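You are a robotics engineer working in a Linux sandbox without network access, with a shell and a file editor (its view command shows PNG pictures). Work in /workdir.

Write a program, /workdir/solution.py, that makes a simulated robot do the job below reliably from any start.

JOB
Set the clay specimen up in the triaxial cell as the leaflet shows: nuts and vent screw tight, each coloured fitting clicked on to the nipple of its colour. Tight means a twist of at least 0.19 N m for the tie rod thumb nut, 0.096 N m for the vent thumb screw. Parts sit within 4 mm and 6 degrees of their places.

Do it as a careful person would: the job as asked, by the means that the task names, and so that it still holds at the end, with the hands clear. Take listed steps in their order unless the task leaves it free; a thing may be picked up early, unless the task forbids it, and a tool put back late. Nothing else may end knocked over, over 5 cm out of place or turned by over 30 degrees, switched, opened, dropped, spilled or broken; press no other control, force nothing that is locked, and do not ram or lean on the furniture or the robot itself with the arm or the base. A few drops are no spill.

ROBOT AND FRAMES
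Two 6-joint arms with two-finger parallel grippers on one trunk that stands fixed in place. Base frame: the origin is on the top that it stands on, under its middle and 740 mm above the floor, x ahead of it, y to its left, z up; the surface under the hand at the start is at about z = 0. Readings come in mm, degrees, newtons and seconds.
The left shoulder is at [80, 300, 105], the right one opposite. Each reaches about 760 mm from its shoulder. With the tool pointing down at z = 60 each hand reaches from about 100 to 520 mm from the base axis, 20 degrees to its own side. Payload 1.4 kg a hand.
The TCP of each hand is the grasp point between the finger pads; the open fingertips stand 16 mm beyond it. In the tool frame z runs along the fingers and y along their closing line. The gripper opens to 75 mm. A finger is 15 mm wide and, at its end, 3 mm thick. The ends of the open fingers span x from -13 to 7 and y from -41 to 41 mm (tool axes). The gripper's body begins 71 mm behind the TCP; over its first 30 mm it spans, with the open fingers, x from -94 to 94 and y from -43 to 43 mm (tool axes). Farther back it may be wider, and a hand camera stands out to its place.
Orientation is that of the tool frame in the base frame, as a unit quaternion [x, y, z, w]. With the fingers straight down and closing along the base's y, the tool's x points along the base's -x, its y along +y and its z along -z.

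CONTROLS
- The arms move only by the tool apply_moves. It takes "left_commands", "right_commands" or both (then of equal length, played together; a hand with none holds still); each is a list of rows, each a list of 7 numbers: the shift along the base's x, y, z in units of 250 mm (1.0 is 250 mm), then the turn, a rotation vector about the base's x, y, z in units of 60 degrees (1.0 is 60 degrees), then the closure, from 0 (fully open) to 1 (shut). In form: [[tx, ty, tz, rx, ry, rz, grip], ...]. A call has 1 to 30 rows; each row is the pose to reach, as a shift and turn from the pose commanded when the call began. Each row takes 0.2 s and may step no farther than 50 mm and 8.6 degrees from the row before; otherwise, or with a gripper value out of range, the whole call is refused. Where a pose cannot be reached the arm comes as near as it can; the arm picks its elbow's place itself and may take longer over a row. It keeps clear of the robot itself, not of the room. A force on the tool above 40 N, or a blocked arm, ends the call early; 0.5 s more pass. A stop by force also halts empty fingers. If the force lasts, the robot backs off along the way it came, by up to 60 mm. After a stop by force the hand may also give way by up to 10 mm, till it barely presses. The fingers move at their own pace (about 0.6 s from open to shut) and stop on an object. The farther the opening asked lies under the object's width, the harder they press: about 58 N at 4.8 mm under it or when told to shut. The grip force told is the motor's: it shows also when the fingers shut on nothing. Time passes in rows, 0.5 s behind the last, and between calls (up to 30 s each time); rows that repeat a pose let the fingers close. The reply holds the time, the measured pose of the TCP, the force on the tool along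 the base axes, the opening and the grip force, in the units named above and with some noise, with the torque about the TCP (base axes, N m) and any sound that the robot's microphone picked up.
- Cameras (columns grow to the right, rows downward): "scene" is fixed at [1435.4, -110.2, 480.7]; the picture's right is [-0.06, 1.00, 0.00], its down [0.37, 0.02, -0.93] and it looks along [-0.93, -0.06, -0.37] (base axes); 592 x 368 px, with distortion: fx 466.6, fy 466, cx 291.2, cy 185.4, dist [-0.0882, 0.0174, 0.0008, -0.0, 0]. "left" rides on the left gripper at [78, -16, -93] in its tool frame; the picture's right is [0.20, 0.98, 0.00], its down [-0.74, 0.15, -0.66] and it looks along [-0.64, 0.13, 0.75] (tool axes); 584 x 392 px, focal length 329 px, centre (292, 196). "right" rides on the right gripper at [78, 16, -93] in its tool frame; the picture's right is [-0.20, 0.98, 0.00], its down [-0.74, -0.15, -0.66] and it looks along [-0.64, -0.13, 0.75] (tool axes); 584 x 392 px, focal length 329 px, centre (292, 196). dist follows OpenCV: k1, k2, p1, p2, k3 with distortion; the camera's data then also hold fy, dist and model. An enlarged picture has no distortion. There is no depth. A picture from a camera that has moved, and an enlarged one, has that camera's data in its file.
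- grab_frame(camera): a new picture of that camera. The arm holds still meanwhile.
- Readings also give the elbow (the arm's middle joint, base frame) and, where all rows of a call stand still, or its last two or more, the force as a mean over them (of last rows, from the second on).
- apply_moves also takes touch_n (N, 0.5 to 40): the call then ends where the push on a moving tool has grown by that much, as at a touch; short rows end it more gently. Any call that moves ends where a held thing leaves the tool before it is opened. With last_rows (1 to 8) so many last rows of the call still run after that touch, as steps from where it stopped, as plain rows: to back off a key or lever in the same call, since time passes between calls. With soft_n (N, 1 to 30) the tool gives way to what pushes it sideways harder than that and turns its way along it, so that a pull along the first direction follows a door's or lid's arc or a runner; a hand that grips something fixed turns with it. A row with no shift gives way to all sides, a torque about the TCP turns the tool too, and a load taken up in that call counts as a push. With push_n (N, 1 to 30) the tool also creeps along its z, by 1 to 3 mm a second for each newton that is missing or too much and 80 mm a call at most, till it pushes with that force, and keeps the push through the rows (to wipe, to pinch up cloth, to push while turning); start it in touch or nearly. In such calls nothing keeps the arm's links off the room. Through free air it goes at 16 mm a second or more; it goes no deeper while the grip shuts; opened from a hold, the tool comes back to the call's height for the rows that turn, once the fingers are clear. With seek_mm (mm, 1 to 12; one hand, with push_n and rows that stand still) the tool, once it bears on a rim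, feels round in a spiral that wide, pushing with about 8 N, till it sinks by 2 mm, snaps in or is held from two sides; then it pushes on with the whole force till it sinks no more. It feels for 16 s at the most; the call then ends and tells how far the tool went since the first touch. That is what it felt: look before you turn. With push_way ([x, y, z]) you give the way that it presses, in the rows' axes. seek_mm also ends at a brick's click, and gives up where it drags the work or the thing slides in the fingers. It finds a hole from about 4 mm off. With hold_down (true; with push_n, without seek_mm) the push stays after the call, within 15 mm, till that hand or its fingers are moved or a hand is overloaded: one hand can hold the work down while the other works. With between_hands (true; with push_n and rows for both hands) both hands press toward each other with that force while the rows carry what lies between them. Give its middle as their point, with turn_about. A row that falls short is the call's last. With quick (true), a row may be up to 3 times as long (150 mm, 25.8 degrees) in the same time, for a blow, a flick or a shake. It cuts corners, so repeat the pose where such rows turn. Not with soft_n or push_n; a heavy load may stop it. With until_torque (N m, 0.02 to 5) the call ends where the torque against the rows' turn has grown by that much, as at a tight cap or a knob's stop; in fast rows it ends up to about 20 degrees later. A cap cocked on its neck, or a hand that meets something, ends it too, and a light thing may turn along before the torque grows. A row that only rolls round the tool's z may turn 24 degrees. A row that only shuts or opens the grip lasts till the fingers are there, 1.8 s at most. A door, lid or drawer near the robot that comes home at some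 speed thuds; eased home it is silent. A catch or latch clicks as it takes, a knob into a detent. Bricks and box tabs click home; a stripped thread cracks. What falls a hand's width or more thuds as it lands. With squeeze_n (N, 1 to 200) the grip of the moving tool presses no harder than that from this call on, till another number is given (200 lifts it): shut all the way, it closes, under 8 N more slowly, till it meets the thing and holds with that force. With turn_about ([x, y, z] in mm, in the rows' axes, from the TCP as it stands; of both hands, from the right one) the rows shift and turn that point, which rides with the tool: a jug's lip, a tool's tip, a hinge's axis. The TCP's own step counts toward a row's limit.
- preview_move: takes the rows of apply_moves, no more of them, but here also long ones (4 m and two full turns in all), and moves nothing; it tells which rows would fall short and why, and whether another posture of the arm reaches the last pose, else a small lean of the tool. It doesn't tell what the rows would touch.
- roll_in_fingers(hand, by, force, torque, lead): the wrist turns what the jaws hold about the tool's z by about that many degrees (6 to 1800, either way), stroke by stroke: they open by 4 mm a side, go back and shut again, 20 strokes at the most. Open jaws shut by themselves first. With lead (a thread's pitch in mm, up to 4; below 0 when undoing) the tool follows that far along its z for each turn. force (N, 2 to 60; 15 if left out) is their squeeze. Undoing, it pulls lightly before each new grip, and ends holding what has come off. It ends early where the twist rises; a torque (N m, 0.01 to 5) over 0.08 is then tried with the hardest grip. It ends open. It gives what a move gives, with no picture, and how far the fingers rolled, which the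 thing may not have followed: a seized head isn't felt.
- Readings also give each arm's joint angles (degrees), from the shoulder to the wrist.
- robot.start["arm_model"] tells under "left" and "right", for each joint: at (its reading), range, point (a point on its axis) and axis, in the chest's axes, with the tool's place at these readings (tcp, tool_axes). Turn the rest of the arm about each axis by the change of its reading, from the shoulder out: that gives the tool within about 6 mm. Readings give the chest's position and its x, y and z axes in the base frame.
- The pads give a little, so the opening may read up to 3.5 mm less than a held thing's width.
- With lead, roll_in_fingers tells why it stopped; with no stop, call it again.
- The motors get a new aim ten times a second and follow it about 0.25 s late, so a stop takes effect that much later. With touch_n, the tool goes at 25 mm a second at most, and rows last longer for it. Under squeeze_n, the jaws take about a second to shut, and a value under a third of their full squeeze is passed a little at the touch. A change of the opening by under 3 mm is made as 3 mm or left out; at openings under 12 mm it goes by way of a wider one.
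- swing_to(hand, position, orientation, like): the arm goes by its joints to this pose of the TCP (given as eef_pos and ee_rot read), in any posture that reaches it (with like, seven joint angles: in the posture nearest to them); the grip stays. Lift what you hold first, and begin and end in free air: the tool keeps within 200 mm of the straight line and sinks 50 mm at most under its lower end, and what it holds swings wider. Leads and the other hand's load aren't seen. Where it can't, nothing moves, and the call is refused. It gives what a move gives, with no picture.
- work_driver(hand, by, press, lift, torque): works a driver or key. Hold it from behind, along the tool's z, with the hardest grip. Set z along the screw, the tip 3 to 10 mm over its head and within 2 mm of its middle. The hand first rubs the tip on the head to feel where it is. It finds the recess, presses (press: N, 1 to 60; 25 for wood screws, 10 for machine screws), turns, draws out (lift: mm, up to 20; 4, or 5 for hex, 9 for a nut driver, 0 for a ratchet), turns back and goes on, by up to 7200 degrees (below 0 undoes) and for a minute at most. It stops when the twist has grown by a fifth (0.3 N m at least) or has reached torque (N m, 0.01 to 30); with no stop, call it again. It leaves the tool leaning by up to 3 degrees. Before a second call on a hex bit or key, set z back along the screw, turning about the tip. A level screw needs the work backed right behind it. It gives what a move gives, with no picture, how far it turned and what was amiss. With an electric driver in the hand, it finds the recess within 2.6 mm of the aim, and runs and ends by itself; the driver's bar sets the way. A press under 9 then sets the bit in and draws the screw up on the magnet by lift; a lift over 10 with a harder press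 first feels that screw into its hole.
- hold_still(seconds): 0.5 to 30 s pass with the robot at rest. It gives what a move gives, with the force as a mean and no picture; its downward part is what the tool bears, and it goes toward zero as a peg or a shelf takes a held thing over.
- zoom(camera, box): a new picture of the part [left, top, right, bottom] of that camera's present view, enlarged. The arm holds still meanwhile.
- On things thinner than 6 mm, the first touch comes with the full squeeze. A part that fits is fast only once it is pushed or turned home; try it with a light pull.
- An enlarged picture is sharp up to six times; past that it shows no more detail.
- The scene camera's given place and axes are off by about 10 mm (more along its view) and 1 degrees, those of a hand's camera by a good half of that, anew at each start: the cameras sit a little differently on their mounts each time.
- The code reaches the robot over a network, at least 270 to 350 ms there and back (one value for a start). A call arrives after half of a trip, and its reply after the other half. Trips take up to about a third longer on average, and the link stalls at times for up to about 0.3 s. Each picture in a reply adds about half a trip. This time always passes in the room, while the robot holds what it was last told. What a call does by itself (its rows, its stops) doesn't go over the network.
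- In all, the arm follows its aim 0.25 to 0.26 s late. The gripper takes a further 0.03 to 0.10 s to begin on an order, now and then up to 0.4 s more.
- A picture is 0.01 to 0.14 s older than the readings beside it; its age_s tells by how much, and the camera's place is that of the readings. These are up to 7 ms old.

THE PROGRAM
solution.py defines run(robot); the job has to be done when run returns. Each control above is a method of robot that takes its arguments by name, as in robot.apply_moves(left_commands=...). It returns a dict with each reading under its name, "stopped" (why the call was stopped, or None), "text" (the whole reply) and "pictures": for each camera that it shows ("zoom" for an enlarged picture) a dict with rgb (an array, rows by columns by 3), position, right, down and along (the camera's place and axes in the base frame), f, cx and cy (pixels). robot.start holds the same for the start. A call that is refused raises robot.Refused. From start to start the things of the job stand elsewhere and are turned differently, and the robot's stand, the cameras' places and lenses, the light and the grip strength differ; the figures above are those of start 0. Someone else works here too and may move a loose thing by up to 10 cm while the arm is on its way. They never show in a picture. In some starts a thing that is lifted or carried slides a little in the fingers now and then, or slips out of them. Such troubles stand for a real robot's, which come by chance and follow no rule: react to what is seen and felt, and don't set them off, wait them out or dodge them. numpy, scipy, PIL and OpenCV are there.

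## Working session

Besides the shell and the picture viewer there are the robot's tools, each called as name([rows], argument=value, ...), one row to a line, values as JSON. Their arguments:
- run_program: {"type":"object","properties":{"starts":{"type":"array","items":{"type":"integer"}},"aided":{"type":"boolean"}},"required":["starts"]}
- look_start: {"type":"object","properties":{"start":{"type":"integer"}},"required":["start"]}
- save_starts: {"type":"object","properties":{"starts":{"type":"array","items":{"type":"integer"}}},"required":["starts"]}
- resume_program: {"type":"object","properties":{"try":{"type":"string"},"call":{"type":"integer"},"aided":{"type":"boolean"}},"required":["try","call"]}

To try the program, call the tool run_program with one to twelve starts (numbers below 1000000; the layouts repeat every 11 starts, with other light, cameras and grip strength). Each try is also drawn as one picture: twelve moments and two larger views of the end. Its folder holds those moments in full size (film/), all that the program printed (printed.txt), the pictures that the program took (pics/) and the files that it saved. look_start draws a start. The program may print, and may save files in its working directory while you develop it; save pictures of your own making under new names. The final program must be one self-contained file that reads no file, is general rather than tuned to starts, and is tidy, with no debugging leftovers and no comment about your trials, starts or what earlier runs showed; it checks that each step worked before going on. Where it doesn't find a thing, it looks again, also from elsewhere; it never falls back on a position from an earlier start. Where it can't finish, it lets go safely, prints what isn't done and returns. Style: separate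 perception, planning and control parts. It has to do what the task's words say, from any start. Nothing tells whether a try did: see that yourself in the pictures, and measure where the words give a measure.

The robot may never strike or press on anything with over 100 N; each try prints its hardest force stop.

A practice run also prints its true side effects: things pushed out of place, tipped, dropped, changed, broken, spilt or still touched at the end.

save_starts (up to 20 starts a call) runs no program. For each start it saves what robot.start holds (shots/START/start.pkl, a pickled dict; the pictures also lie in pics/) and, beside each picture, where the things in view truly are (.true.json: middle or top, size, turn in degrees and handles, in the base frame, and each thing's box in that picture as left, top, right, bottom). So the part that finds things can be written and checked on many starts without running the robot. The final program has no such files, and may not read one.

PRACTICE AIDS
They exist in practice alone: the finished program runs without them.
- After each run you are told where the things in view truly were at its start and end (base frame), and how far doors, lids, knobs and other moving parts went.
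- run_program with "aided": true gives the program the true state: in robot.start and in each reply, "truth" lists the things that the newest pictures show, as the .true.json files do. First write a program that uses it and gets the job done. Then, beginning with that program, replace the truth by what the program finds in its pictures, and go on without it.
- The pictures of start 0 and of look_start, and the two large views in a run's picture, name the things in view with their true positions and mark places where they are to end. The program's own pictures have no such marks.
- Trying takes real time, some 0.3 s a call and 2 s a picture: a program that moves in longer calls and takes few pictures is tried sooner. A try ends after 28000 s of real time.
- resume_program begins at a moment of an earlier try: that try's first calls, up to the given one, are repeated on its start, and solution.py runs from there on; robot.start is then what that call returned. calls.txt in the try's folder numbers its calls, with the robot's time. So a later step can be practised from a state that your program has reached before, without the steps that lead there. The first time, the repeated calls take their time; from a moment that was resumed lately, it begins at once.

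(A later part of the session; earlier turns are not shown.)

View /workdir/v/a.png

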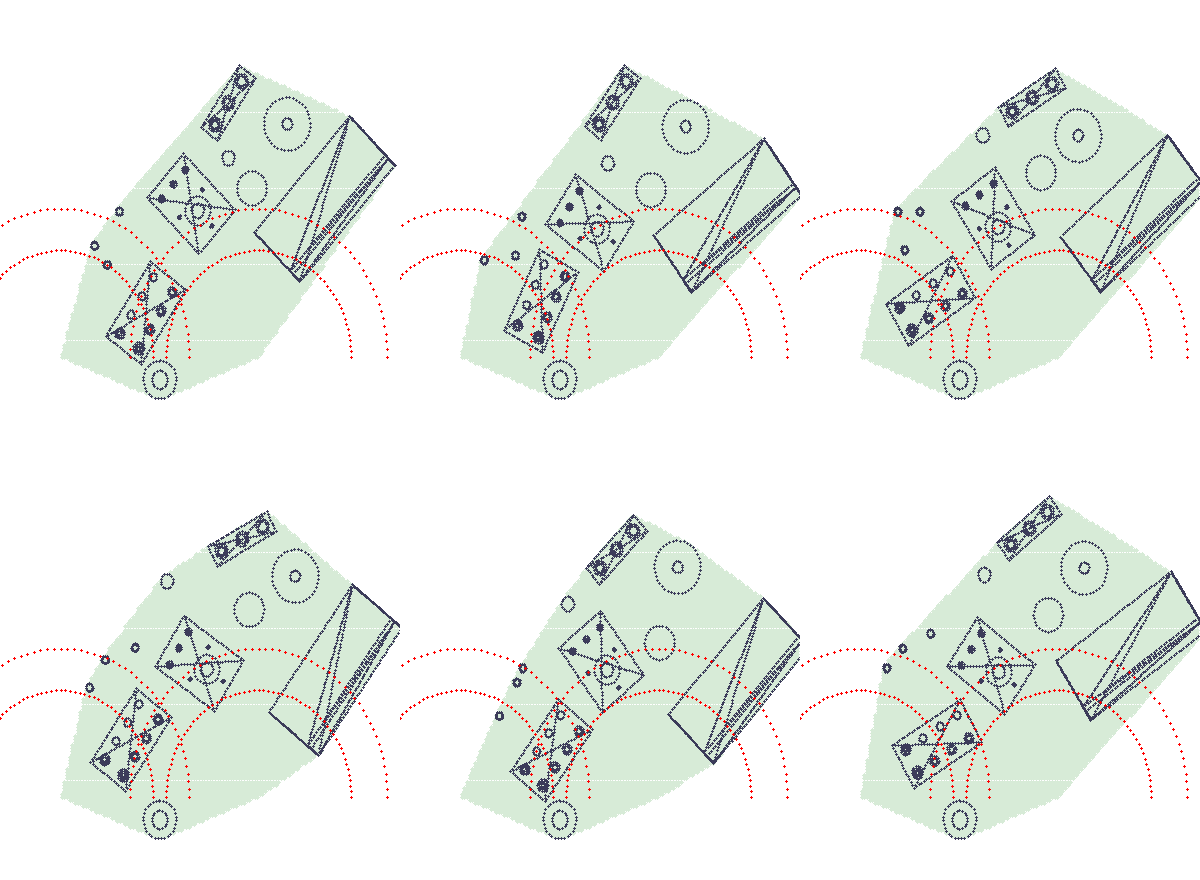

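View /workdir/start0/pics/000_scene.png

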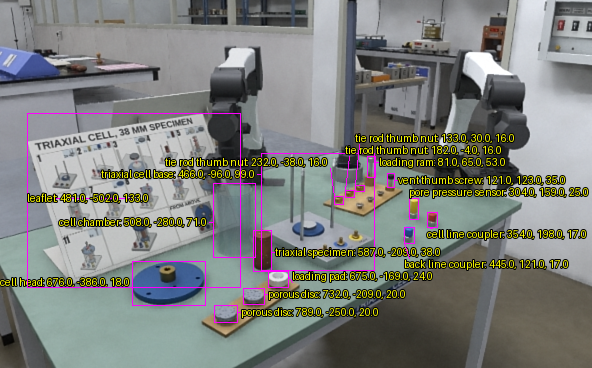

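```bash
cd /workdir; wc -l src/*.py; ls dev; ls logs | tail -3; df -h /workdir /tmp | tail -2
```

```text
   334 src/a_geometry.py
   180 src/b_parts.py
   439 src/d_fit.py
   254 src/d_sight.py
    89 src/e_kin.py
   134 src/f_hand.py
   137 src/g_plan.py
   401 src/g_tasks.py
   235 src/h_arm.py
   361 src/i_skills.py
   369 src/j_job.py
  2933 total
__pycache__
blk.py
build.py
cal1.py
cal10.pkl
cal2.py
cal21.pkl
cal3.py
cal4.py
cal5.py
ch1.py
d1.py
d2.py
d3.py
dims.pkl
dims.py
dims2.py
dry.py
dry2.py
dry3.py
ed.py
exp.py
f1.py
far22.pkl
feas.py
fing0.py
fing1.py
fing2.py
frozen
gen_poses.py
gripviews.pkl
gv.py
h1.py
h2.py
h3.py
kin0.py
known10.pkl
known21.pkl
lag2.py
lag3.py
lag4.py
lagplot.py
launch.py
lg.sh
lib.py
m1.py
m2.py
models.pkl
mont.py
old
p1.py
p2.py
poses.pkl
q1.py
q10.py
q2.py
q3.py
q4.py
q5.py
q6.py
q7.py
q8.py
q9.py
reach.py
rp.py
s1.py
s2.py
s3.py
s4.py
s5.py
s6.py
s7.py
s8.py
show.py
slides.py
sol.py
sv.py
sw11.pkl
sw12.pkl
sw13.pkl
sw14.pkl
sw15.pkl
sw16.pkl
sw17.pkl
sw18.pkl
sw19.pkl
sw20.pkl
sw21.pkl
t1.py
t2.py
t3.py
t4.py
t5.py
t6.py
t_model.py
t_model2.py
tools.py
top.py
topv.py
tr.pkl
tracer.py
world10.py
lock0
lock1
lock2
/dev/vda        252G  5.6G   76G   7% /
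/dev/vda        252G  5.6G   76G   7% /
```

```bash
cd /workdir; cat src/g_tasks.py
```

```text
# =====================================================================================
# Planning: grips, places and viewpoints (azimuths and tilts in degrees)
# =====================================================================================
CORNER = np.array([6.2, 0.0, 15.4])  # of the pads, in the tool's frame: the lowest point of a tilted hand
PAD_MIDDLE = np.array([0.0, 0.0, 10.0])
AZIMUTHS = np.arange(-180, 180, 6.0)
STROKE = 114.0


def tool_at(point, azimuth, tilt):
    """The tool's pose with the pads' corner at a point."""
    return Pose(aim(azimuth, tilt), point) @ Pose(None, -CORNER)


def ahead(tool):
    """The level direction in which the fingers point."""
    return unit(np.cross(tool.rot[:, 1], UP))


def raised(tool, back, up):
    return tool.shifted(UP * up - back * ahead(tool))


class Grip(NamedTuple):
    """One way of gripping a body."""
    body: Body
    azimuth: float
    tilt: float
    side: int = 0

    @property
    def point(self):
        hold = HOLDS[self.body.name]
        if self.body.tipped:
            waist = self.body.pose(hold.waist * UP)
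            return waist + max(self.body.footprint[2] + 10 - waist[2], 0) * UP
        return self.body.pose(hold.at) + hold.low * UP + self.side * hold.off * heading((self.azimuth + 90) * DEG)

    @property
    def held(self):
        return self.tool().inverse() @ self.body.pose

    def tool(self, share=0.0):
        """The tool's pose at the grip, or this share of the way out to where it looks from.

        A glass rim is looked at from higher up, as it is taken for a line of the room when it is seen edge on.
        """
        shape = self.body.shape
        if self.body.tipped:
            return Pose(aim(self.azimuth, self.tilt), self.point + 45 * share * UP) @ Pose(None, -PAD_MIDDLE)
        clear = max(32 if shape.opaque else 58, shape.bounds[1][2] - HOLDS[self.body.name].low + 16)
        return raised(tool_at(self.point, self.azimuth, self.tilt), 15 * share, clear * share)


class Seat(Frame):
    """Where a part's foot is to go.

    `way` lists points (back, up) of its way in. A `keyed` part has to be turned as the seat is.
    `gate` is the direction from the seat's x axis in which the hand has to come in between the rods.
    """

    def __init__(self, local, parent=None, way=((0, 0), (0, 30)), keyed=False, gate=None):
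        super().__init__(local, parent)
        self.way, self.keyed, self.gate = way, keyed, gate

    def azimuths(self, held):
        if self.keyed:
            return [(self.pose.yaw + bearing(held.inverse().rot[:, 1])) / DEG - 90]
        return AZIMUTHS if self.gate is None else [self.pose.yaw / DEG + self.gate]

    def tool(self, held, azimuth, back=0.0, up=0.0):
        """The tool's pose that has the part upright on its way to the seat."""
        choices, hand = self.azimuths(held), held.inverse()
        azimuth = choices[0] if len(choices) == 1 else azimuth
        return raised(upright(self.pose.pos, (azimuth + 90) * DEG - bearing(hand.rot[:, 1])) @ hand, back, up)

    def landing(self, pose):
        """Where a part comes to rest that is let go in this pose."""
        return upright((*pose.pos[:2], self.pose.pos[2]), pose.yaw)


class Bed(Seat):
    """Where a part is to be laid on its side."""

    def __init__(self, local):
        super().__init__(local, keyed=True)

    def tool(self, held, azimuth, back=0.0, up=0.0):
        hand = held.inverse()
        poses = [self.pose @ upright((0, 0, 0), side * DEG - bearing(hand.rot[:, 1])) @ hand for side in (90, -90)]
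        return min(poses, key=lambda pose: pose.axis[2]).shifted(up * UP)

    def landing(self, pose):
        return self.pose


class BadHold(Trouble):
    """The load has to be put down and gripped anew."""


class Planner:
    """Chooses how the arms go about a step. It moves nothing."""

    def __init__(self, bodies, arms):
        self.bodies, self.arms = bodies, arms
        self.table, self.parked = None, []

    def named(self, name):
        return next(body for body in self.bodies if body.name == name)

    def mark_table(self):
        """The table reaches at least as far as the arms and the things that stand on it."""
        points = np.vstack([*(body.pose(body.shape.skin) for body in self.bodies),
                            *(arm_root(arm.side) * (1, 1, 0) for arm in self.arms)])
        self.table = ConvexHull(points[points[:, 2] < 10, :2]).equations

    def inland(self, points):
        return -(points[..., :2] @ self.table[:, :2].T + self.table[:, 2]).max(axis=-1)

    def clearance(self, points, without):
        return np.min([body.shape.distance(body.pose.inverse()(points)) for body in self.bodies if body not in without],
                      axis=0)

    def space(self, arm, opening, without=(), by_hand=()):
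        """The room for the hand alone, as if the other arm were away."""
        return Space(arm.model, [body for body in self.bodies if body not in without], opening, by_hand=by_hand)

    def surroundings(self, arm, more=(), by_load=()):
        """The room for the arm as it is, with its load."""
        things = [body for body in self.bodies if arm.load not in body.chain()]
        return Space(arm.model, [*things, *more], arm.opening, arm.load and (arm.load.shape, arm.held), (), by_load)

    def route(self, arm, goal, margin):
        """A way to a posture, past the other arm, or None."""
        space = self.surroundings(arm, [body for other in self.arms if other is not arm
                                        for body in (other.palm, *other.links)])
        if space.gap(goal, 30) < self.surroundings(arm).gap(goal, 30):
            return None
        return space.route(arm.posture, goal, margin) or space.route(arm.posture, goal, margin / 2)

    def seat_space(self, arm, body, seat):
        without = [body] + (seat.parent.family(self.bodies) if seat.gate is not None else [])
        return self.space(arm, HOLDS[body.name].width + 10, without, [None, seat.parent])

    @staticmethod
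    def way_in(space, seat, held):
        """The ease and the azimuth of the best way to a seat."""
        return max((space.ease(seat.tool(held, azimuth, *point) for point in seat.way), azimuth)
                   for azimuth in seat.azimuths(held))

    def azimuth(self, arm, seat):
        ease, azimuth = self.way_in(self.seat_space(arm, arm.load, seat), seat, arm.held)
        if ease < 0 and len(seat.azimuths(arm.held)) > 1:
            raise BadHold(f'the {arm.load.name} cannot go to its seat as it is held')
        return azimuth

    @staticmethod
    def possible_grips(body, anyhow):
        """Lists of grips that hold a body alike.

        A part on its side is gripped with the camera on top, so that it is held as if it had stood.
        `anyhow` allows grips that serve only to put a part down elsewhere.
        """
        hold, along, lean = HOLDS[body.name], bearing(body.pose.axis) / DEG, body.pose.lean / DEG
        if not body.tipped:
            return [[Grip(body, azimuth, tilt, side) for azimuth in AZIMUTHS]
                    for tilt in hold.tilts + (25, 10) * anyhow for side in ((1, -1) if hold.off else (0,))]
        if not anyhow:
            return [[Grip(body, along, tilt - lean)] for tilt in (42, 46, 50, 52, 54, 56, 58)]
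        if lean > 150:
            return [[Grip(body, azimuth, tilt) for azimuth in AZIMUTHS[::3]] for tilt in (44, 47, 50, -32, -35)]
        return [[Grip(body, azimuth, tilt) for azimuth in (along, along + 180)] for tilt in (0, 15, -15, 30, -30, 42)]

    def grips(self, arm, body, anyhow=False):
        """Lists of like grips that the arm can take on a body, with their ease, which is less if the view is barred."""
        hold = HOLDS[body.name]
        space = self.space(arm, hold.opening, by_hand=[None, body, body.parent])

        def rate(grip):
            ease, eye, lift = space.ease(map(grip.tool, (0, 1))), arm.camera.local.pos, hold.lift * UP
            if ease > 0:
                gap = space.sight_gap(grip.tool()(eye) + lift, grip.point + lift, 10)
                ease *= max(space.sight_gap(grip.tool(1)(eye), grip.point, gap) / 10, 0.15)
            return ease, grip

        for grips in self.possible_grips(body, anyhow):
            yield sorted((pair for pair in map(rate, grips) if pair[0] > 0), key=lambda pair: -pair[0])

    def grip(self, arm, body, seats, anyhow=False):
        """The ease, the grip and the seat with which a body is best brought to one of the seats."""
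        best, spaces = (0.0, None, None), [self.seat_space(arm, body, seat) for seat in seats]
        for rated in self.grips(arm, body, anyhow):
            for rank, (seat, space) in enumerate(zip(seats, spaces)):
                for taking, grip in rated if seat.keyed else rated[:1]:
                    if taking * 0.9 ** rank > best[0]:
                        giving = self.way_in(space, seat, grip.held)[0]
                        ease = min(taking, giving) * (0.9 + 0.1 * max(taking, giving)) * 0.9 ** rank
                        best = max(best, (ease, grip, seat), key=lambda choice: choice[0])
            if best[0] > 0.72:
                break
        return best

    def parking(self, arm, body, count=6):
        if body.name == 'pad':
            return [Seat(Pose(None, (x, 56, PLATE_TOP)), self.named('base')) for x in (58, -58)]
        return self.free_spots(arm, body, count)

    def free_spots(self, arm, body, count):
        """Free places on the table, the one that is least in the arm's way first."""
        radius, _, height = body.shape.bounds[1]
        root, base, rest = arm_root(arm.side) * (1, 1, 0), self.named('base').pose, self.named('rest').pose
        pulled = rest.shifted(130 * unit(root - rest.pos))
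        goals = [base.pos, base(70 * heading(30 * DEG))]
        if body.name != 'head':
            goals += [*pulled([(90, 0, 0), (-90, 0, 0)]), *rest([(70, 0, 0), (0, 0, 0)]),
                      *(other.pose.pos for other in (self.named('head'), *self.parked) if other is not body)]
        lanes = np.vstack([np.linspace(goal, goal + unit(root - goal) * min(150 + 3 * height, norm(root - goal)), 25)
                           for goal in np.multiply(goals, (1, 1, 0))])
        spots = grid(np.arange(150, 750, 15), np.arange(-500, 400, 15), 0)
        reach = np.linalg.norm(spots - root, axis=1)
        merit = (np.minimum(self.clearance(spots + 4 * UP, [body]) - radius, 50) * 2
                 + np.minimum(np.linalg.norm(spots[:, None] - lanes, axis=2).min(axis=1) - radius, 80) * 2
                 - np.abs(reach - 490) / 4 - np.linalg.norm(spots - body.pose.pos, axis=1) / 30)
        merit[self.inland(spots) < radius - 10] = -np.inf
        seats = []
        for _ in range(count):
            spot = spots[merit.argmax()]
            merit[np.linalg.norm(spots - spot, axis=1) < 50] = -np.inf
            seats.append(Seat(upright(spot)))
        return seats

    def stopovers(self, arm, body, seat):
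        """Places on the table in which a keyed body is turned well for its seat, the best first."""
        start, rated = body.pose, []
        for spot in self.parking(arm, body, 3):
            for yaw in np.arange(-90, 61, 15):
                body.place(upright(spot.pose.pos, seat.pose.yaw + yaw * DEG))
                rated.append((self.grip(arm, body, [seat])[0], Seat(body.pose, keyed=True)))
        body.place(start)
        return [stop for ease, stop in sorted(rated, key=lambda pair: -pair[0]) if ease > 0.3]

    def handy_places(self, arm, body):
        """Free places on the table from which the arm picks a strayed part up well, the best first.

        One that stands on its head is laid down a little short of level, as the hand cannot tilt farther there.
        """
        if not body.tipped:
            return self.free_spots(arm, body, 6)
        start, rated, sign = body.pose, [], SIDE_SIGN[arm.side]
        for far, way in grid((280, 335, 390), sign * np.arange(-40, 71, 11)):
            spot = arm_root(arm.side) * (1, 1, 0) + far * heading(way * DEG)
            if self.inland(spot) > 30 and self.clearance(spot[None], [body])[0] > 45 and sign * spot[1] < 0:
                for place in (upright(spot, (way + turn) * DEG) for turn in (90, 110, -90, -110)):
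                    body.place(place @ resting(body.shape, LEANS[body.name][0]))
                    bed = Bed(place @ resting(body.shape, 100) if start.lean > 150 * DEG else body.pose)
                    rated.append((self.reach(arm, body), bed))
        body.place(start)
        return [bed for ease, bed in sorted(rated, key=lambda pair: -pair[0])[:16] if ease > 0.1]

    def reach(self, arm, body):
        """The ease of the best grip on a body."""
        return max((rated[0][0] for rated in self.grips(arm, body) if rated), default=0.0)

    def hook(self, arm, rest):
        """The tool's poses that put the held ram behind the rest and swing its near end in, and where that ends."""
        start, pad = rest.pose, self.named('pad')
        swung = [start.turned(turn * DEG * UP, start((-75, 0, 0))) for turn in range(0, 43, 3)]
        for count in range(3, len(swung) - 1):
            rest.place(swung[count])
            if self.reach(arm, pad) > 0.45:
                break
        rest.place(start)

        def tool(point, azimuth, lean):
            foot = point + np.sin(lean * DEG) * (6 * UP + 6 * heading(azimuth * DEG)) - UP
            return Seat(upright(foot)).tool(arm.held, azimuth).turned(lean * DEG * heading((azimuth - 90) * DEG), foot)

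        space, behind = self.surroundings(arm, by_load=[None, rest]), start((86, -45, 0))
        ways = grid(bearing(behind - arm_root(arm.side)) / DEG + np.arange(-12, 28, 3), np.arange(0, 37, 3))
        ease, *way = max((space.ease([tool(behind, *way)]) * (1 - way[1] / 100), *way) for way in ways)
        if ease < 0:
            raise Trouble('the disc rest is too far off')
        return [tool(behind, *way)] + [tool(pose((86, -36, 0)), *way) for pose in swung[:count + 2]], swung[count]

    def slide(self, arm, rest, goals, worth=lambda: 1.0):
        """The grip and the goal for sliding the rest to one of the goals, the earlier the better.

        `worth` rates a goal while the rest stands there.
        """
        start, family, post = rest.pose, rest.family(self.bodies), Pose(None, HOLDS['rest'].at)
        grips = sorted((pair for rated in self.grips(arm, rest) for pair in rated), key=lambda pair: -pair[0])
        space, best = self.space(arm, HOLDS['rest'].width, family, [None]), (0.0, None, None)
        for rank, goal in enumerate(goals):
            keen = 1 - 0.5 * rank / len(goals)
            if not grips or best[0] > 0.75 * grips[0][0] * keen:
                break
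            path = [between(start @ post, goal @ post, share) @ post.inverse() for share in (1, 0.5, 0.25, 0.75)]
            if self.clearance(np.vstack([pose(rest.shape.skin) for pose in path]), family).min() < 12:
                continue
            rest.place(goal)
            keen *= worth()
            rest.place(start)
            for taking, grip in grips:
                if taking * keen > best[0] * 1.05:
                    ease = min(taking, space.ease(pose @ grip.held.inverse() for pose in path)) * keen
                    best = max(best, (ease, grip, goal), key=lambda choice: choice[0])
        return best

    def slide_in(self, arm, rest):
        """A slide of the rest that brings all that it carries into easy reach."""
        root, loads = arm_root(arm.side) * (1, 1, 0), rest.family(self.bodies)[1:]
        way = unit(rest.pose.pos - root)
        reach = max(far for far in range(450, 760, 5)
                    if arm.model.room(arm.model.solve(tool_at(root + far * way + 17 * UP, bearing(way) / DEG, 49))) > 8)
        post, ends = rest.pose(HOLDS['rest'].at), np.array([(90, 0, 0), (-90, 0, 0)])
        goals = [rest.pose.turned(UP * turn * DEG, post).shifted((x, y, 0))
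                 for x, y, turn in grid(np.arange(-210, 1, 15), np.arange(-120, 121, 20), np.arange(-48, 49, 12))]
        goals = [goal for goal in goals if self.inland(goal(ends)).min() > 10
                 and max(norm((goal(load.local.pos) - root)[:2]) for load in loads) < reach]
        goals.sort(key=lambda goal: np.linalg.norm(goal(ends) - rest.pose(ends), axis=1).sum())

        def worth():
            space = self.space(arm, HOLDS['disc'].opening, by_hand=[None, rest, *loads])
            return min(max(space.ease(map(Grip(load, bearing(way) / DEG + turn, tilt).tool, (0, 1)))
                           for turn, tilt in grid(np.arange(-45, 46, 15), (43, 46, 49))) for load in loads)

        return self.slide(arm, rest, goals, worth)

    def slide_back(self, arm, rest, home):
        """A slide of the rest to where it stood, or as near to that as the arm gets."""
        inward, post = unit((arm_root(arm.side) - home.pos) * (1, 1, 0)), home(HOLDS['rest'].at)
        goals = [home.turned(UP * turn * DEG, post).shifted(short * inward)
                 for short, turn in grid(np.arange(0, 46, 5), (0, 8, -8, 16))]
        goals = sorted((goal for goal in goals if apart(goal, home)[0] < 40), key=lambda goal: np.dot(apart(goal, home), (1, 1)))
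        return self.slide(arm, rest, goals)

    def arc(self, arm, body):
        """The tilt and the two azimuths between which the hand has room to turn a screw."""
        hold, best = HOLDS[body.name], (0.0, None)
        space, corner = self.space(arm, hold.width + 12, [body]), body.pose.pos + hold.low * UP
        for tilt in range(46, 25, -4):
            eases = [space.ease(tool_at(corner - drop * UP, azimuth, tilt) for drop in (7, -2, -30)) for azimuth in AZIMUTHS]
            for steps in range(5, int(STROKE / 6) + 1):
                least = np.min([np.roll(eases, -k) for k in range(steps + 1)], axis=0)
                merit, first = steps * min(least.max(), 0.25), AZIMUTHS[least.argmax()]
                best = max(best, (merit + 0.1 * least.max(), (tilt, first, first + 6 * steps)), key=lambda choice: choice[0])
        return best[1]

    def free_turn(self, arm, pose, axis):
        """Angles through which the hand can turn its load clockwise from a pose."""
        space, turns = self.space(arm, arm.opening, [arm.load]), [0.0]
        while turns[-1] > -90 and space.ease(
                raised(pose.turned((turns[-1] - 6) * DEG * UP, axis), 0, up) for up in (0, 32)) > 0.1:
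            turns.append(turns[-1] - 6)
        return turns

    def viewpoints(self, arm, point, turns=(-50, -25, 0, 25, 50), rolls=(-35, 0, 35)):
        """Postures, well clear of everything, from which the hand camera looks at a point."""
        space, mount, found = self.space(arm, FULL_OPENING), arm.camera.local, []
        for distance, tilt, turn, roll in grid((260, 340), (0, 12, 24, 36), turns, rolls):
            rot = aim(bearing(point - arm_root(arm.side)) / DEG + turn, tilt) @ rot_z(roll * DEG)
            pose = Pose(rot, point - rot @ mount(distance * unit([0, -0.25, 1])))
            posture = arm.model.solve(pose)
            if arm.model.room(posture) > 12 and space.gap(posture, 45) > 40 and SIDE_SIGN[arm.side] * pose.pos[1] < 150:
                found.append(posture)
        return found

    def calibration(self, arm, count=6):
        """The viewpoints of the base that tell the most about the arm's errors."""
        postures = self.viewpoints(arm, self.named('base').pose((0, -20, 50)))
        slopes = [arm.model.predict(posture, arm.model.factors(posture))[1] for posture in postures]
        covariance, chosen = arm.model.covariance, []
        while slopes and len(chosen) < count:
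            doubts = [rows @ covariance @ rows.T + ArmModel.SCATTER for rows in slopes]
            best = int(np.argmax(np.linalg.det(doubts)))
            rows = slopes.pop(best)
            covariance = covariance - covariance @ rows.T @ np.linalg.solve(doubts[best], rows @ covariance)
            chosen.append(postures.pop(best))
        return chosen

    def side_view(self, arm, point):
        """A posture from which the hand camera sees a point across the other arm's way of looking."""
        space, mount, best = self.space(arm, FULL_OPENING), arm.camera.local, (-np.inf, None)
        for side, height, turn, tilt in grid(np.arange(75, 131, 10), (-40, 0, 40), (0, 15, 30), np.arange(26, 57, 6)):
            rot = aim(side + 180 + turn, tilt)
            tool = Pose(rot, point + 340 * heading(side * DEG) + height * UP - rot @ mount.pos)
            across, down, along = (tool @ mount).inverse()(point)
            posture = arm.model.solve(tool)
            merit = min(arm.model.room(posture), 12) / 6 - abs(side - 95) / 30 - abs(across / along) + height / 200
            if merit > best[0] and -0.45 < down / along < -0.12 and arm.model.room(posture) > 4 and space.gap(posture, 40) > 30:
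                best = (merit, posture)
        return best[1]

    def aside(self, arm):
        """A posture in which the arm is out of the way."""
        space, sign = self.space(arm, FULL_OPENING), -SIDE_SIGN[arm.side]
        postures = [arm.model.solve(Pose(aim(sign * turn, 35), arm_root(arm.side) + 290 * heading(sign * turn * DEG) + 190 * UP))
                    for turn in (45, 30, 15, 0)]
        return max(postures, key=lambda posture: space.gap(posture, 70))
```

```bash
cd /workdir; cat src/i_skills.py
```

```text
# =====================================================================================
# Control: picking, placing, fitting and screwing
# =====================================================================================
class Skills:
    """What the two arms can do, by the planner's choices and checked by sight and touch."""

    def __init__(self, robot):
        self.left, self.right = Arm(robot, 'left'), Arm(robot, 'right')
        self.sight = Sight(robot)
        self.plan = Planner(self.sight.bodies, (self.left, self.right))
        self.eye = None  # the left arm, while its camera watches the cell from the side

    def travel(self, arm, goal, margin=16, pace=36):
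        """Takes an arm to a posture, round the things and the other arm."""
        for _ in range(3):
            if self.plan.surroundings(arm).gap(arm.posture, 10) < (4 if arm.load else 9):
                arm.line(raised(arm.pose, 5, 14))
        arm.forget()
        route, other = self.plan.route(arm, goal, margin), self.left if arm is self.right else self.right
        if route is None and np.abs(other.posture - self.plan.aside(other)).max() > 5:
            self.stand_aside(other)
            route = self.plan.route(arm, goal, margin)
        if route is None:
            raise Trouble(f'there is no free way for the {arm.side} arm')
        self.eye = None if arm is self.eye else self.eye
        arm.resync()
        arm.follow(route, pace - 20 * arm.weight, hold=1)

    def go(self, arm, pose):
        arm.forget()
        self.travel(arm, arm.posture_for(pose))

    def stand_aside(self, arm):
        self.travel(arm, self.plan.aside(arm), 30, 42)

    def watch(self, point):
        """Has the left hand's camera watch a point from the side, where it can."""
        posture = None if self.eye else self.plan.side_view(self.left, point)
        if posture is not None:
            try:
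                self.left.grip(FULL_OPENING, hold=1)
                self.travel(self.left, posture, 25)
            except Trouble:
                return self.stand_aside(self.left)
            self.left.pause(1.5)
            self.sight.place_hand(self.left)
            self.eye = self.left

    def stop_watching(self):
        if self.eye:
            self.stand_aside(self.eye)

    def look(self, arm, point, half, target=None, doubt=STANDING):
        arm.pause(0.7)
        watched = self.eye and self.eye is not arm and point[2] > 150
        return self.sight.look(arm, point, half, target, doubt, self.eye if watched else None)

    def find_again(self, arm, body):
        """Looks for a body from one viewpoint after another, first nearby and then all over the table."""
        last, base = body.pose.pos * (1, 1, 0), self.plan.named('base').pose.pos
        self.stop_watching()
        if arm.load is None:
            arm.grip(FULL_OPENING, hold=1)
        for point, turn, reach in ((last, 0, 130), (last, 50, 170), (last, -50, 170), (base, 0, None), (base, 50, None)):
            for posture in self.plan.viewpoints(arm, point, (turn, turn / 2), (0,))[:1]:
                self.travel(arm, posture, 25)
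            arm.pause(0.7)
            if self.sight.search(arm, body, reach, self.plan.arms):
                return
        raise Trouble(f'the {body.name} is not to be seen anywhere')

    def fetch(self, arm, body, choose):
        """Picks a body up by the grip that `choose` plans, and gives the goal that was planned with it."""
        self.stop_watching()
        for attempt in range(4):
            if attempt or body.lost:
                self.find_again(arm, body)
            _, grip, goal = choose()
            if grip and self.pick(arm, grip):
                return goal
            if not grip and (body.tipped or attempt and HOLDS[body.name].lift):
                self.make_handy(arm, body)
        raise Trouble(f'the {body.name} could not be gripped')

    def make_handy(self, arm, body):
        """Has either arm move a part that has strayed to where this one can use it."""
        places = self.plan.handy_places(arm, body)
        _, grip, place, helper = max(((*self.plan.grip(helper, body, places, True), helper) for helper in self.plan.arms),
                                     key=lambda choice: choice[0] * (2 if choice[-1] is arm else 1))
        try:
            if grip and self.pick(helper, grip):
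                self.stand(helper, place)
        finally:
            if helper.load:
                self.put_back(helper)
            if helper is not arm:
                self.stand_aside(helper)

    def pick(self, arm, grip):
        taken, lift = self.close_on(arm, grip), HOLDS[grip.body.name].lift
        if taken and lift:
            arm.line(raised(arm.pose, 0, lift), 10, hold=1)
            self.check_hold(arm)
        return taken

    def close_on(self, arm, grip):
        body, hold = grip.body, HOLDS[grip.body.name]
        arm.grip(hold.opening, hold=2)
        self.go(arm, grip.tool(1))
        doubt = level_spread(body, (2.5, 2.5, 0.3), 1.5)
        point = grip.point if body.shape.extent > 75 else body.middle
        if not self.look(arm, point, np.clip(body.shape.extent + 25, 45, 90), body, doubt):
            return False
        arm.follow(arm.postures([grip.tool(share) for share in (0.9, 0.7, 0.5, 0.3, 0.1)]), 8)
        if arm.settle(grip.tool()) < 4:
            arm.grip(0, hold.squeeze, hold=6)
            if max(hold.width - 4.5, 1.2) < arm.opening < hold.width + 2:
                arm.take(body, grip.point)
                return True
            arm.grip(hold.opening)
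        arm.line(grip.tool(1))
        return False

    def check_hold(self, arm):
        """Looks how the load lies in the fingers."""
        self.sight.in_hand(arm)
        shift, turn = apart(arm.grasp.local, arm.first_grasp)
        if shift > 10 or turn > 20:
            raise BadHold(f'the {arm.load.name} has slid far in the fingers')

    def way_to(self, arm, seat):
        """A function that gives the tool's pose with the load a given way above and before its seat."""
        azimuth = self.plan.azimuth(arm, seat)
        return lambda up, back=0.0: seat.tool(arm.held, azimuth, back, up)

    def lower(self, arm, tool, within=4.0):
        """Sets the load down from a few millimetres up, and takes its weight off the arm."""
        arm.line(tool(7), 6)
        arm.settle(tool(6))
        for up in np.arange(4.5, -3, -1.5):
            arm.steer(tool(up), 0.4 * (up > 2))
            if up < 2 and arm.miss(tool(up))[2] < -2.5:
                break
        self.bear_down(arm, tool, 1.5, within)

    @staticmethod
    def bear_down(arm, tool, force, within=4.0):
        """Presses the load on to its seat. Fingertips that reach below it may land there first."""
        arm.press(tool(max(-arm.miss(tool(0))[2] - 1.5, 0)), force)
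        proud = -arm.miss(tool(0))[2]
        if proud > within + max(arm.load.pose.pos[2] - arm.pose(CORNER)[2], 0):
            raise Trouble(f'the {arm.load.name} does not go down on its seat')
        arm.weight = 0.0
        arm.press(tool(proud - 1), 0)

    @staticmethod
    def release(arm, seat, spread_by=12.0):
        """Opens the fingers from a load that is on its seat."""
        body = arm.part_with(seat.parent)
        body.place(seat.landing(body.pose))
        arm.grip(arm.width + spread_by)
        return body

    @staticmethod
    def rise_from(arm, body):
        arm.line(raised(arm.pose, 0, body.shape.bounds[1][2] - HOLDS[body.name].low + 20), 10)

    def leave(self, arm, seat, height=0.0):
        """Lets go of a load that its guide holds this high over its seat, and lifts the hand clear."""
        body = self.release(arm, seat, 14)
        body.place(upright(seat.pose.pos + height * UP, body.pose.yaw))
        self.rise_from(arm, body)
        return body

    def stand(self, arm, seat, within=14.0):
        """Stands the load on the table, whose height is less sure far from the cell."""
        tool = self.way_to(arm, seat)
        self.go(arm, tool(24))
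        self.sight.in_hand(arm)
        self.lower(arm, tool, within)
        self.rise_from(arm, self.release(arm, seat, 18))

    def put_back(self, arm):
        """Takes the load back to its holder, or else to where it came from or to a free place."""
        body, seats = arm.load, []
        if HOLDS[body.name].depth:
            with suppress(Trouble):
                self.put_in_holder(arm)
        else:
            seats = [arm.origin] * (not isinstance(arm.origin, Bed)) + self.plan.parking(arm, body, 2)
        for seat in seats + [arm.origin] * isinstance(arm.origin, Bed):
            if arm.load:
                with suppress(Trouble):
                    self.stand(arm, seat)

    def put_in_holder(self, arm):
        home, depth = arm.load.home, HOLDS[arm.load.name].depth
        holder = Seat(home.local, home.parent, way=((0, 0), (0, depth + 24)))
        tool = self.way_to(arm, holder)
        self.go(arm, tool(depth + 17))
        self.sight.in_hand(arm)
        self.insert(arm, holder, tool, depth)
        self.descend(arm, tool, 0)
        self.bear_down(arm, tool, 1.5)
        self.leave(arm, holder)

    def stack(self, arm, seat):
        """Takes the load in between two rods, sets it down and draws the hand out again."""
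        tool, rails = self.way_to(arm, seat), np.array([-60.0, 0, -60])
        self.go(arm, tool(11, 85))
        self.check_hold(arm)
        arm.settle(tool(10, 85), 1.5)
        self.insist(self.look(arm, seat.pose.pos - 45 * ahead(arm.pose), 95), 'the cell')
        for back in (85, 85, *range(80, -1, -8)):
            arm.steer(tool(10, back), point=rails)
        self.insist(self.look(arm, seat.pose.pos + 10 * UP, 60), 'the cell')
        self.lower(arm, tool)
        start = arm.pose
        body = self.release(arm, seat, HOLDS[arm.load.name].width + 2.5 - arm.width)
        for back, up in ((2, 3), (5, 6), (9, 9), (15, 12), (22, 15), (30, 18), (40, 18), (50, 18)):
            arm.steer(raised(start, back, up))
        arm.line(raised(start, 105, 22))
        return body

    def insert(self, arm, seat, tool, mouth, half=45, lever=(8, 8, 3)):
        """Starts the load on to or into its counterpart, which it meets `mouth` over the seat."""
        def sunk():
            miss = arm.miss(tool(mouth))
            return miss[2] > 2.2 and norm(miss[:2]) < 3.5

        for _ in range(4):
            for up in (10, 8, 8):
                arm.steer(tool(mouth + up), lever=lever)
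            self.insist(self.look(arm, seat.pose.pos + (mouth + 5) * UP, half), 'the cell')
            for up in (7, 6, 5, 4, 3, 2, 1, 0, -1, -2, -3, -4.5, -6):
                arm.steer(tool(mouth + up), 0.4 * (up > 1), lever)
                self.check_free(arm, tool(mouth + up))
                if up < -2 and sunk():
                    return
            if self.feel_for_hole(arm, tool(mouth), sunk, 0.8 if seat.keyed else 6):
                return
            arm.line(tool(mouth + 12), 6, hold=2)
            if arm.load.name in THREADS and arm.miss(tool(mouth + 12))[2] > 8:
                return  # its thread holds it
        raise Trouble(f'the {arm.load.name} does not go on')

    @staticmethod
    def check_free(arm, pose):
        if norm(arm.miss(pose)) > 15:
            raise Trouble(f'the {arm.load.name} is caught on its way down')

    @staticmethod
    def feel_for_hole(arm, pose, sunk, twist):
        """Rubs the load round in widening circles, turning it to and fro, till it sinks."""
        for radius in (0, 1.5, 2.5, 3.5, 4.5):
            arm.play([arm.pressing(pose.turned(twist * DEG * np.sin(3 * angle) * UP, pose(arm.point))
                                   .shifted(radius * heading(angle)), 2.0) for angle in np.linspace(0, 2 * np.pi, 19)])
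            if sunk():
                return True
        return False

    @staticmethod
    def descend(arm, tool, to, step=6.0, lever=(8, 8, 3)):
        """Slides the load down along what guides it."""
        arm.push, start = np.zeros(6), -arm.miss(tool(0))[2]
        for up in np.linspace(start, to, 2 + int(abs(start - to) / step))[1:]:
            arm.steer(tool(up), 0, lever)

    @staticmethod
    def click(arm, tool):
        """Presses the load home with harder and harder pushes, and tries it with a light pull."""
        arm.heard = ''
        for force in (16, 21, 26, 31, 37, 44):
            with suppress(Stopped):
                arm.press(tool(2), 10)
                light, rows = (arm.aim, arm.push), arm.paced([arm.pressing(tool(2), force)], 25)
                arm.push = light[1]
                arm.play(rows + rows[-1:] * 2 + rows[-2::-1] + [light[0]])
            heard = 'snap' in arm.heard or 'click' in arm.heard
            if heard:
                break
        risen = 0.0 if heard else np.inf
        with suppress(Stopped):
            arm.press(tool(0), 0)
            arm.press(tool(0), -3, hold=2)
            risen = -arm.miss(tool(0))[2]
            arm.press(tool(0), 0)
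        if risen > (6 if heard else 1.5):
            raise Trouble(f'the {arm.load.name} fitting does not click on')

    @staticmethod
    def swing(arm, body, tilt, start, end, step, force=0.0):
        """Aims that turn the hand about a screw's axis from one azimuth to another."""
        corner = body.pose.pos + HOLDS[body.name].low * UP
        azimuths = np.linspace(start, end, 1 + int(np.ceil(abs(end - start) / step)))[1:]
        arm.bias = np.zeros(6)
        return [arm.pressing(tool_at(corner, azimuth, tilt), force) for azimuth in azimuths]

    def straddle(self, arm, body):
        """Brings the open fingers round a screw, at the start of its widest stroke, which it gives."""
        arc = self.plan.arc(arm, body)
        if arc is None:
            raise Trouble(f'there is no room to turn the {body.name}')
        grip = Grip(body, arc[2], arc[0])
        arm.grip(HOLDS[body.name].width + 13, hold=2)
        self.go(arm, grip.tool(0.8))
        self.gauge(arm, body)
        arm.follow(arm.postures([grip.tool(share) for share in (0.7, 0.5, 0.3, 0.1)]), 8)
        arm.settle(grip.tool(), 1.2)
        return arc

    def gauge(self, arm, body):
        self.insist(self.look(arm, body.middle, 45, body, spread((0.3, 0.3, 1.5), 0)), f'the {body.name}')

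    def run_down(self, arm, body, seat, leave):
        """Turns a screw down, stroke by stroke, till it is `leave` millimetres from its seat."""
        tilt, low, high = self.straddle(arm, body)
        width, drop = HOLDS[body.name].width, THREADS[body.name].pitch * (high - low) / 360
        pinch, stalls = 2.8, 0
        while stalls < 4:
            height = body.pose.pos[2] - seat.pose.pos[2]
            strokes = min(4, int((height - leave) / drop + 0.5))
            if strokes < 1:
                return self.rise_from(arm, body)
            for done in range(0, strokes, 2):
                count = min(strokes - done, 2)
                turn, back = (self.swing(arm, body, tilt, *ends, 22) for ends in ((high, low), (low, high)))
                rows = back[-1:] + turn + turn[-1:] * 2 + back + back[-1:]
                closures = [closure_for(width - pinch)] * (len(turn) + 2) + [closure_for(width + 13)] * (len(back) + 2)
                arm.play(rows * count, closures * count, quick=True)
                body.local = body.local.shifted(-count * drop * UP)
            self.gauge(arm, body)
            if height - (body.pose.pos[2] - seat.pose.pos[2]) < 0.3 * strokes * drop:
                if height < 1.2:
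                    return self.rise_from(arm, body)
                pinch, stalls = pinch + 0.6, stalls + 1
        raise Trouble(f'the {body.name} does not run down its thread')

    def tighten(self, arm, body):
        """Turns a screw till the robot stops for the twist that it takes; tells whether it was tight from the first."""
        (tilt, low, high), thread = self.straddle(arm, body), THREADS[body.name]
        for stroke in range(12):
            arm.grip(0, thread.squeeze, hold=5)
            try:
                rows = self.swing(arm, body, tilt, high, low, 6)
                arm.play(rows + rows[-1:], until_torque=thread.tight + TWIST_TO_SPARE)
            except Stopped as stop:
                if 'torque' in str(stop):
                    return stroke == 0 and abs(wrap(bearing(ahead(arm.pose)) - high * DEG)) < 20 * DEG
                raise
            finally:
                arm.grip(HOLDS[body.name].width + 13, hold=2)
            arm.play(self.swing(arm, body, tilt, low, high, 7.5))
        raise Trouble(f'the {body.name} does not get tight')

    @staticmethod
    def insist(seen, what):
        if not seen:
            raise Trouble(f'{what} is not seen where it should be')
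```

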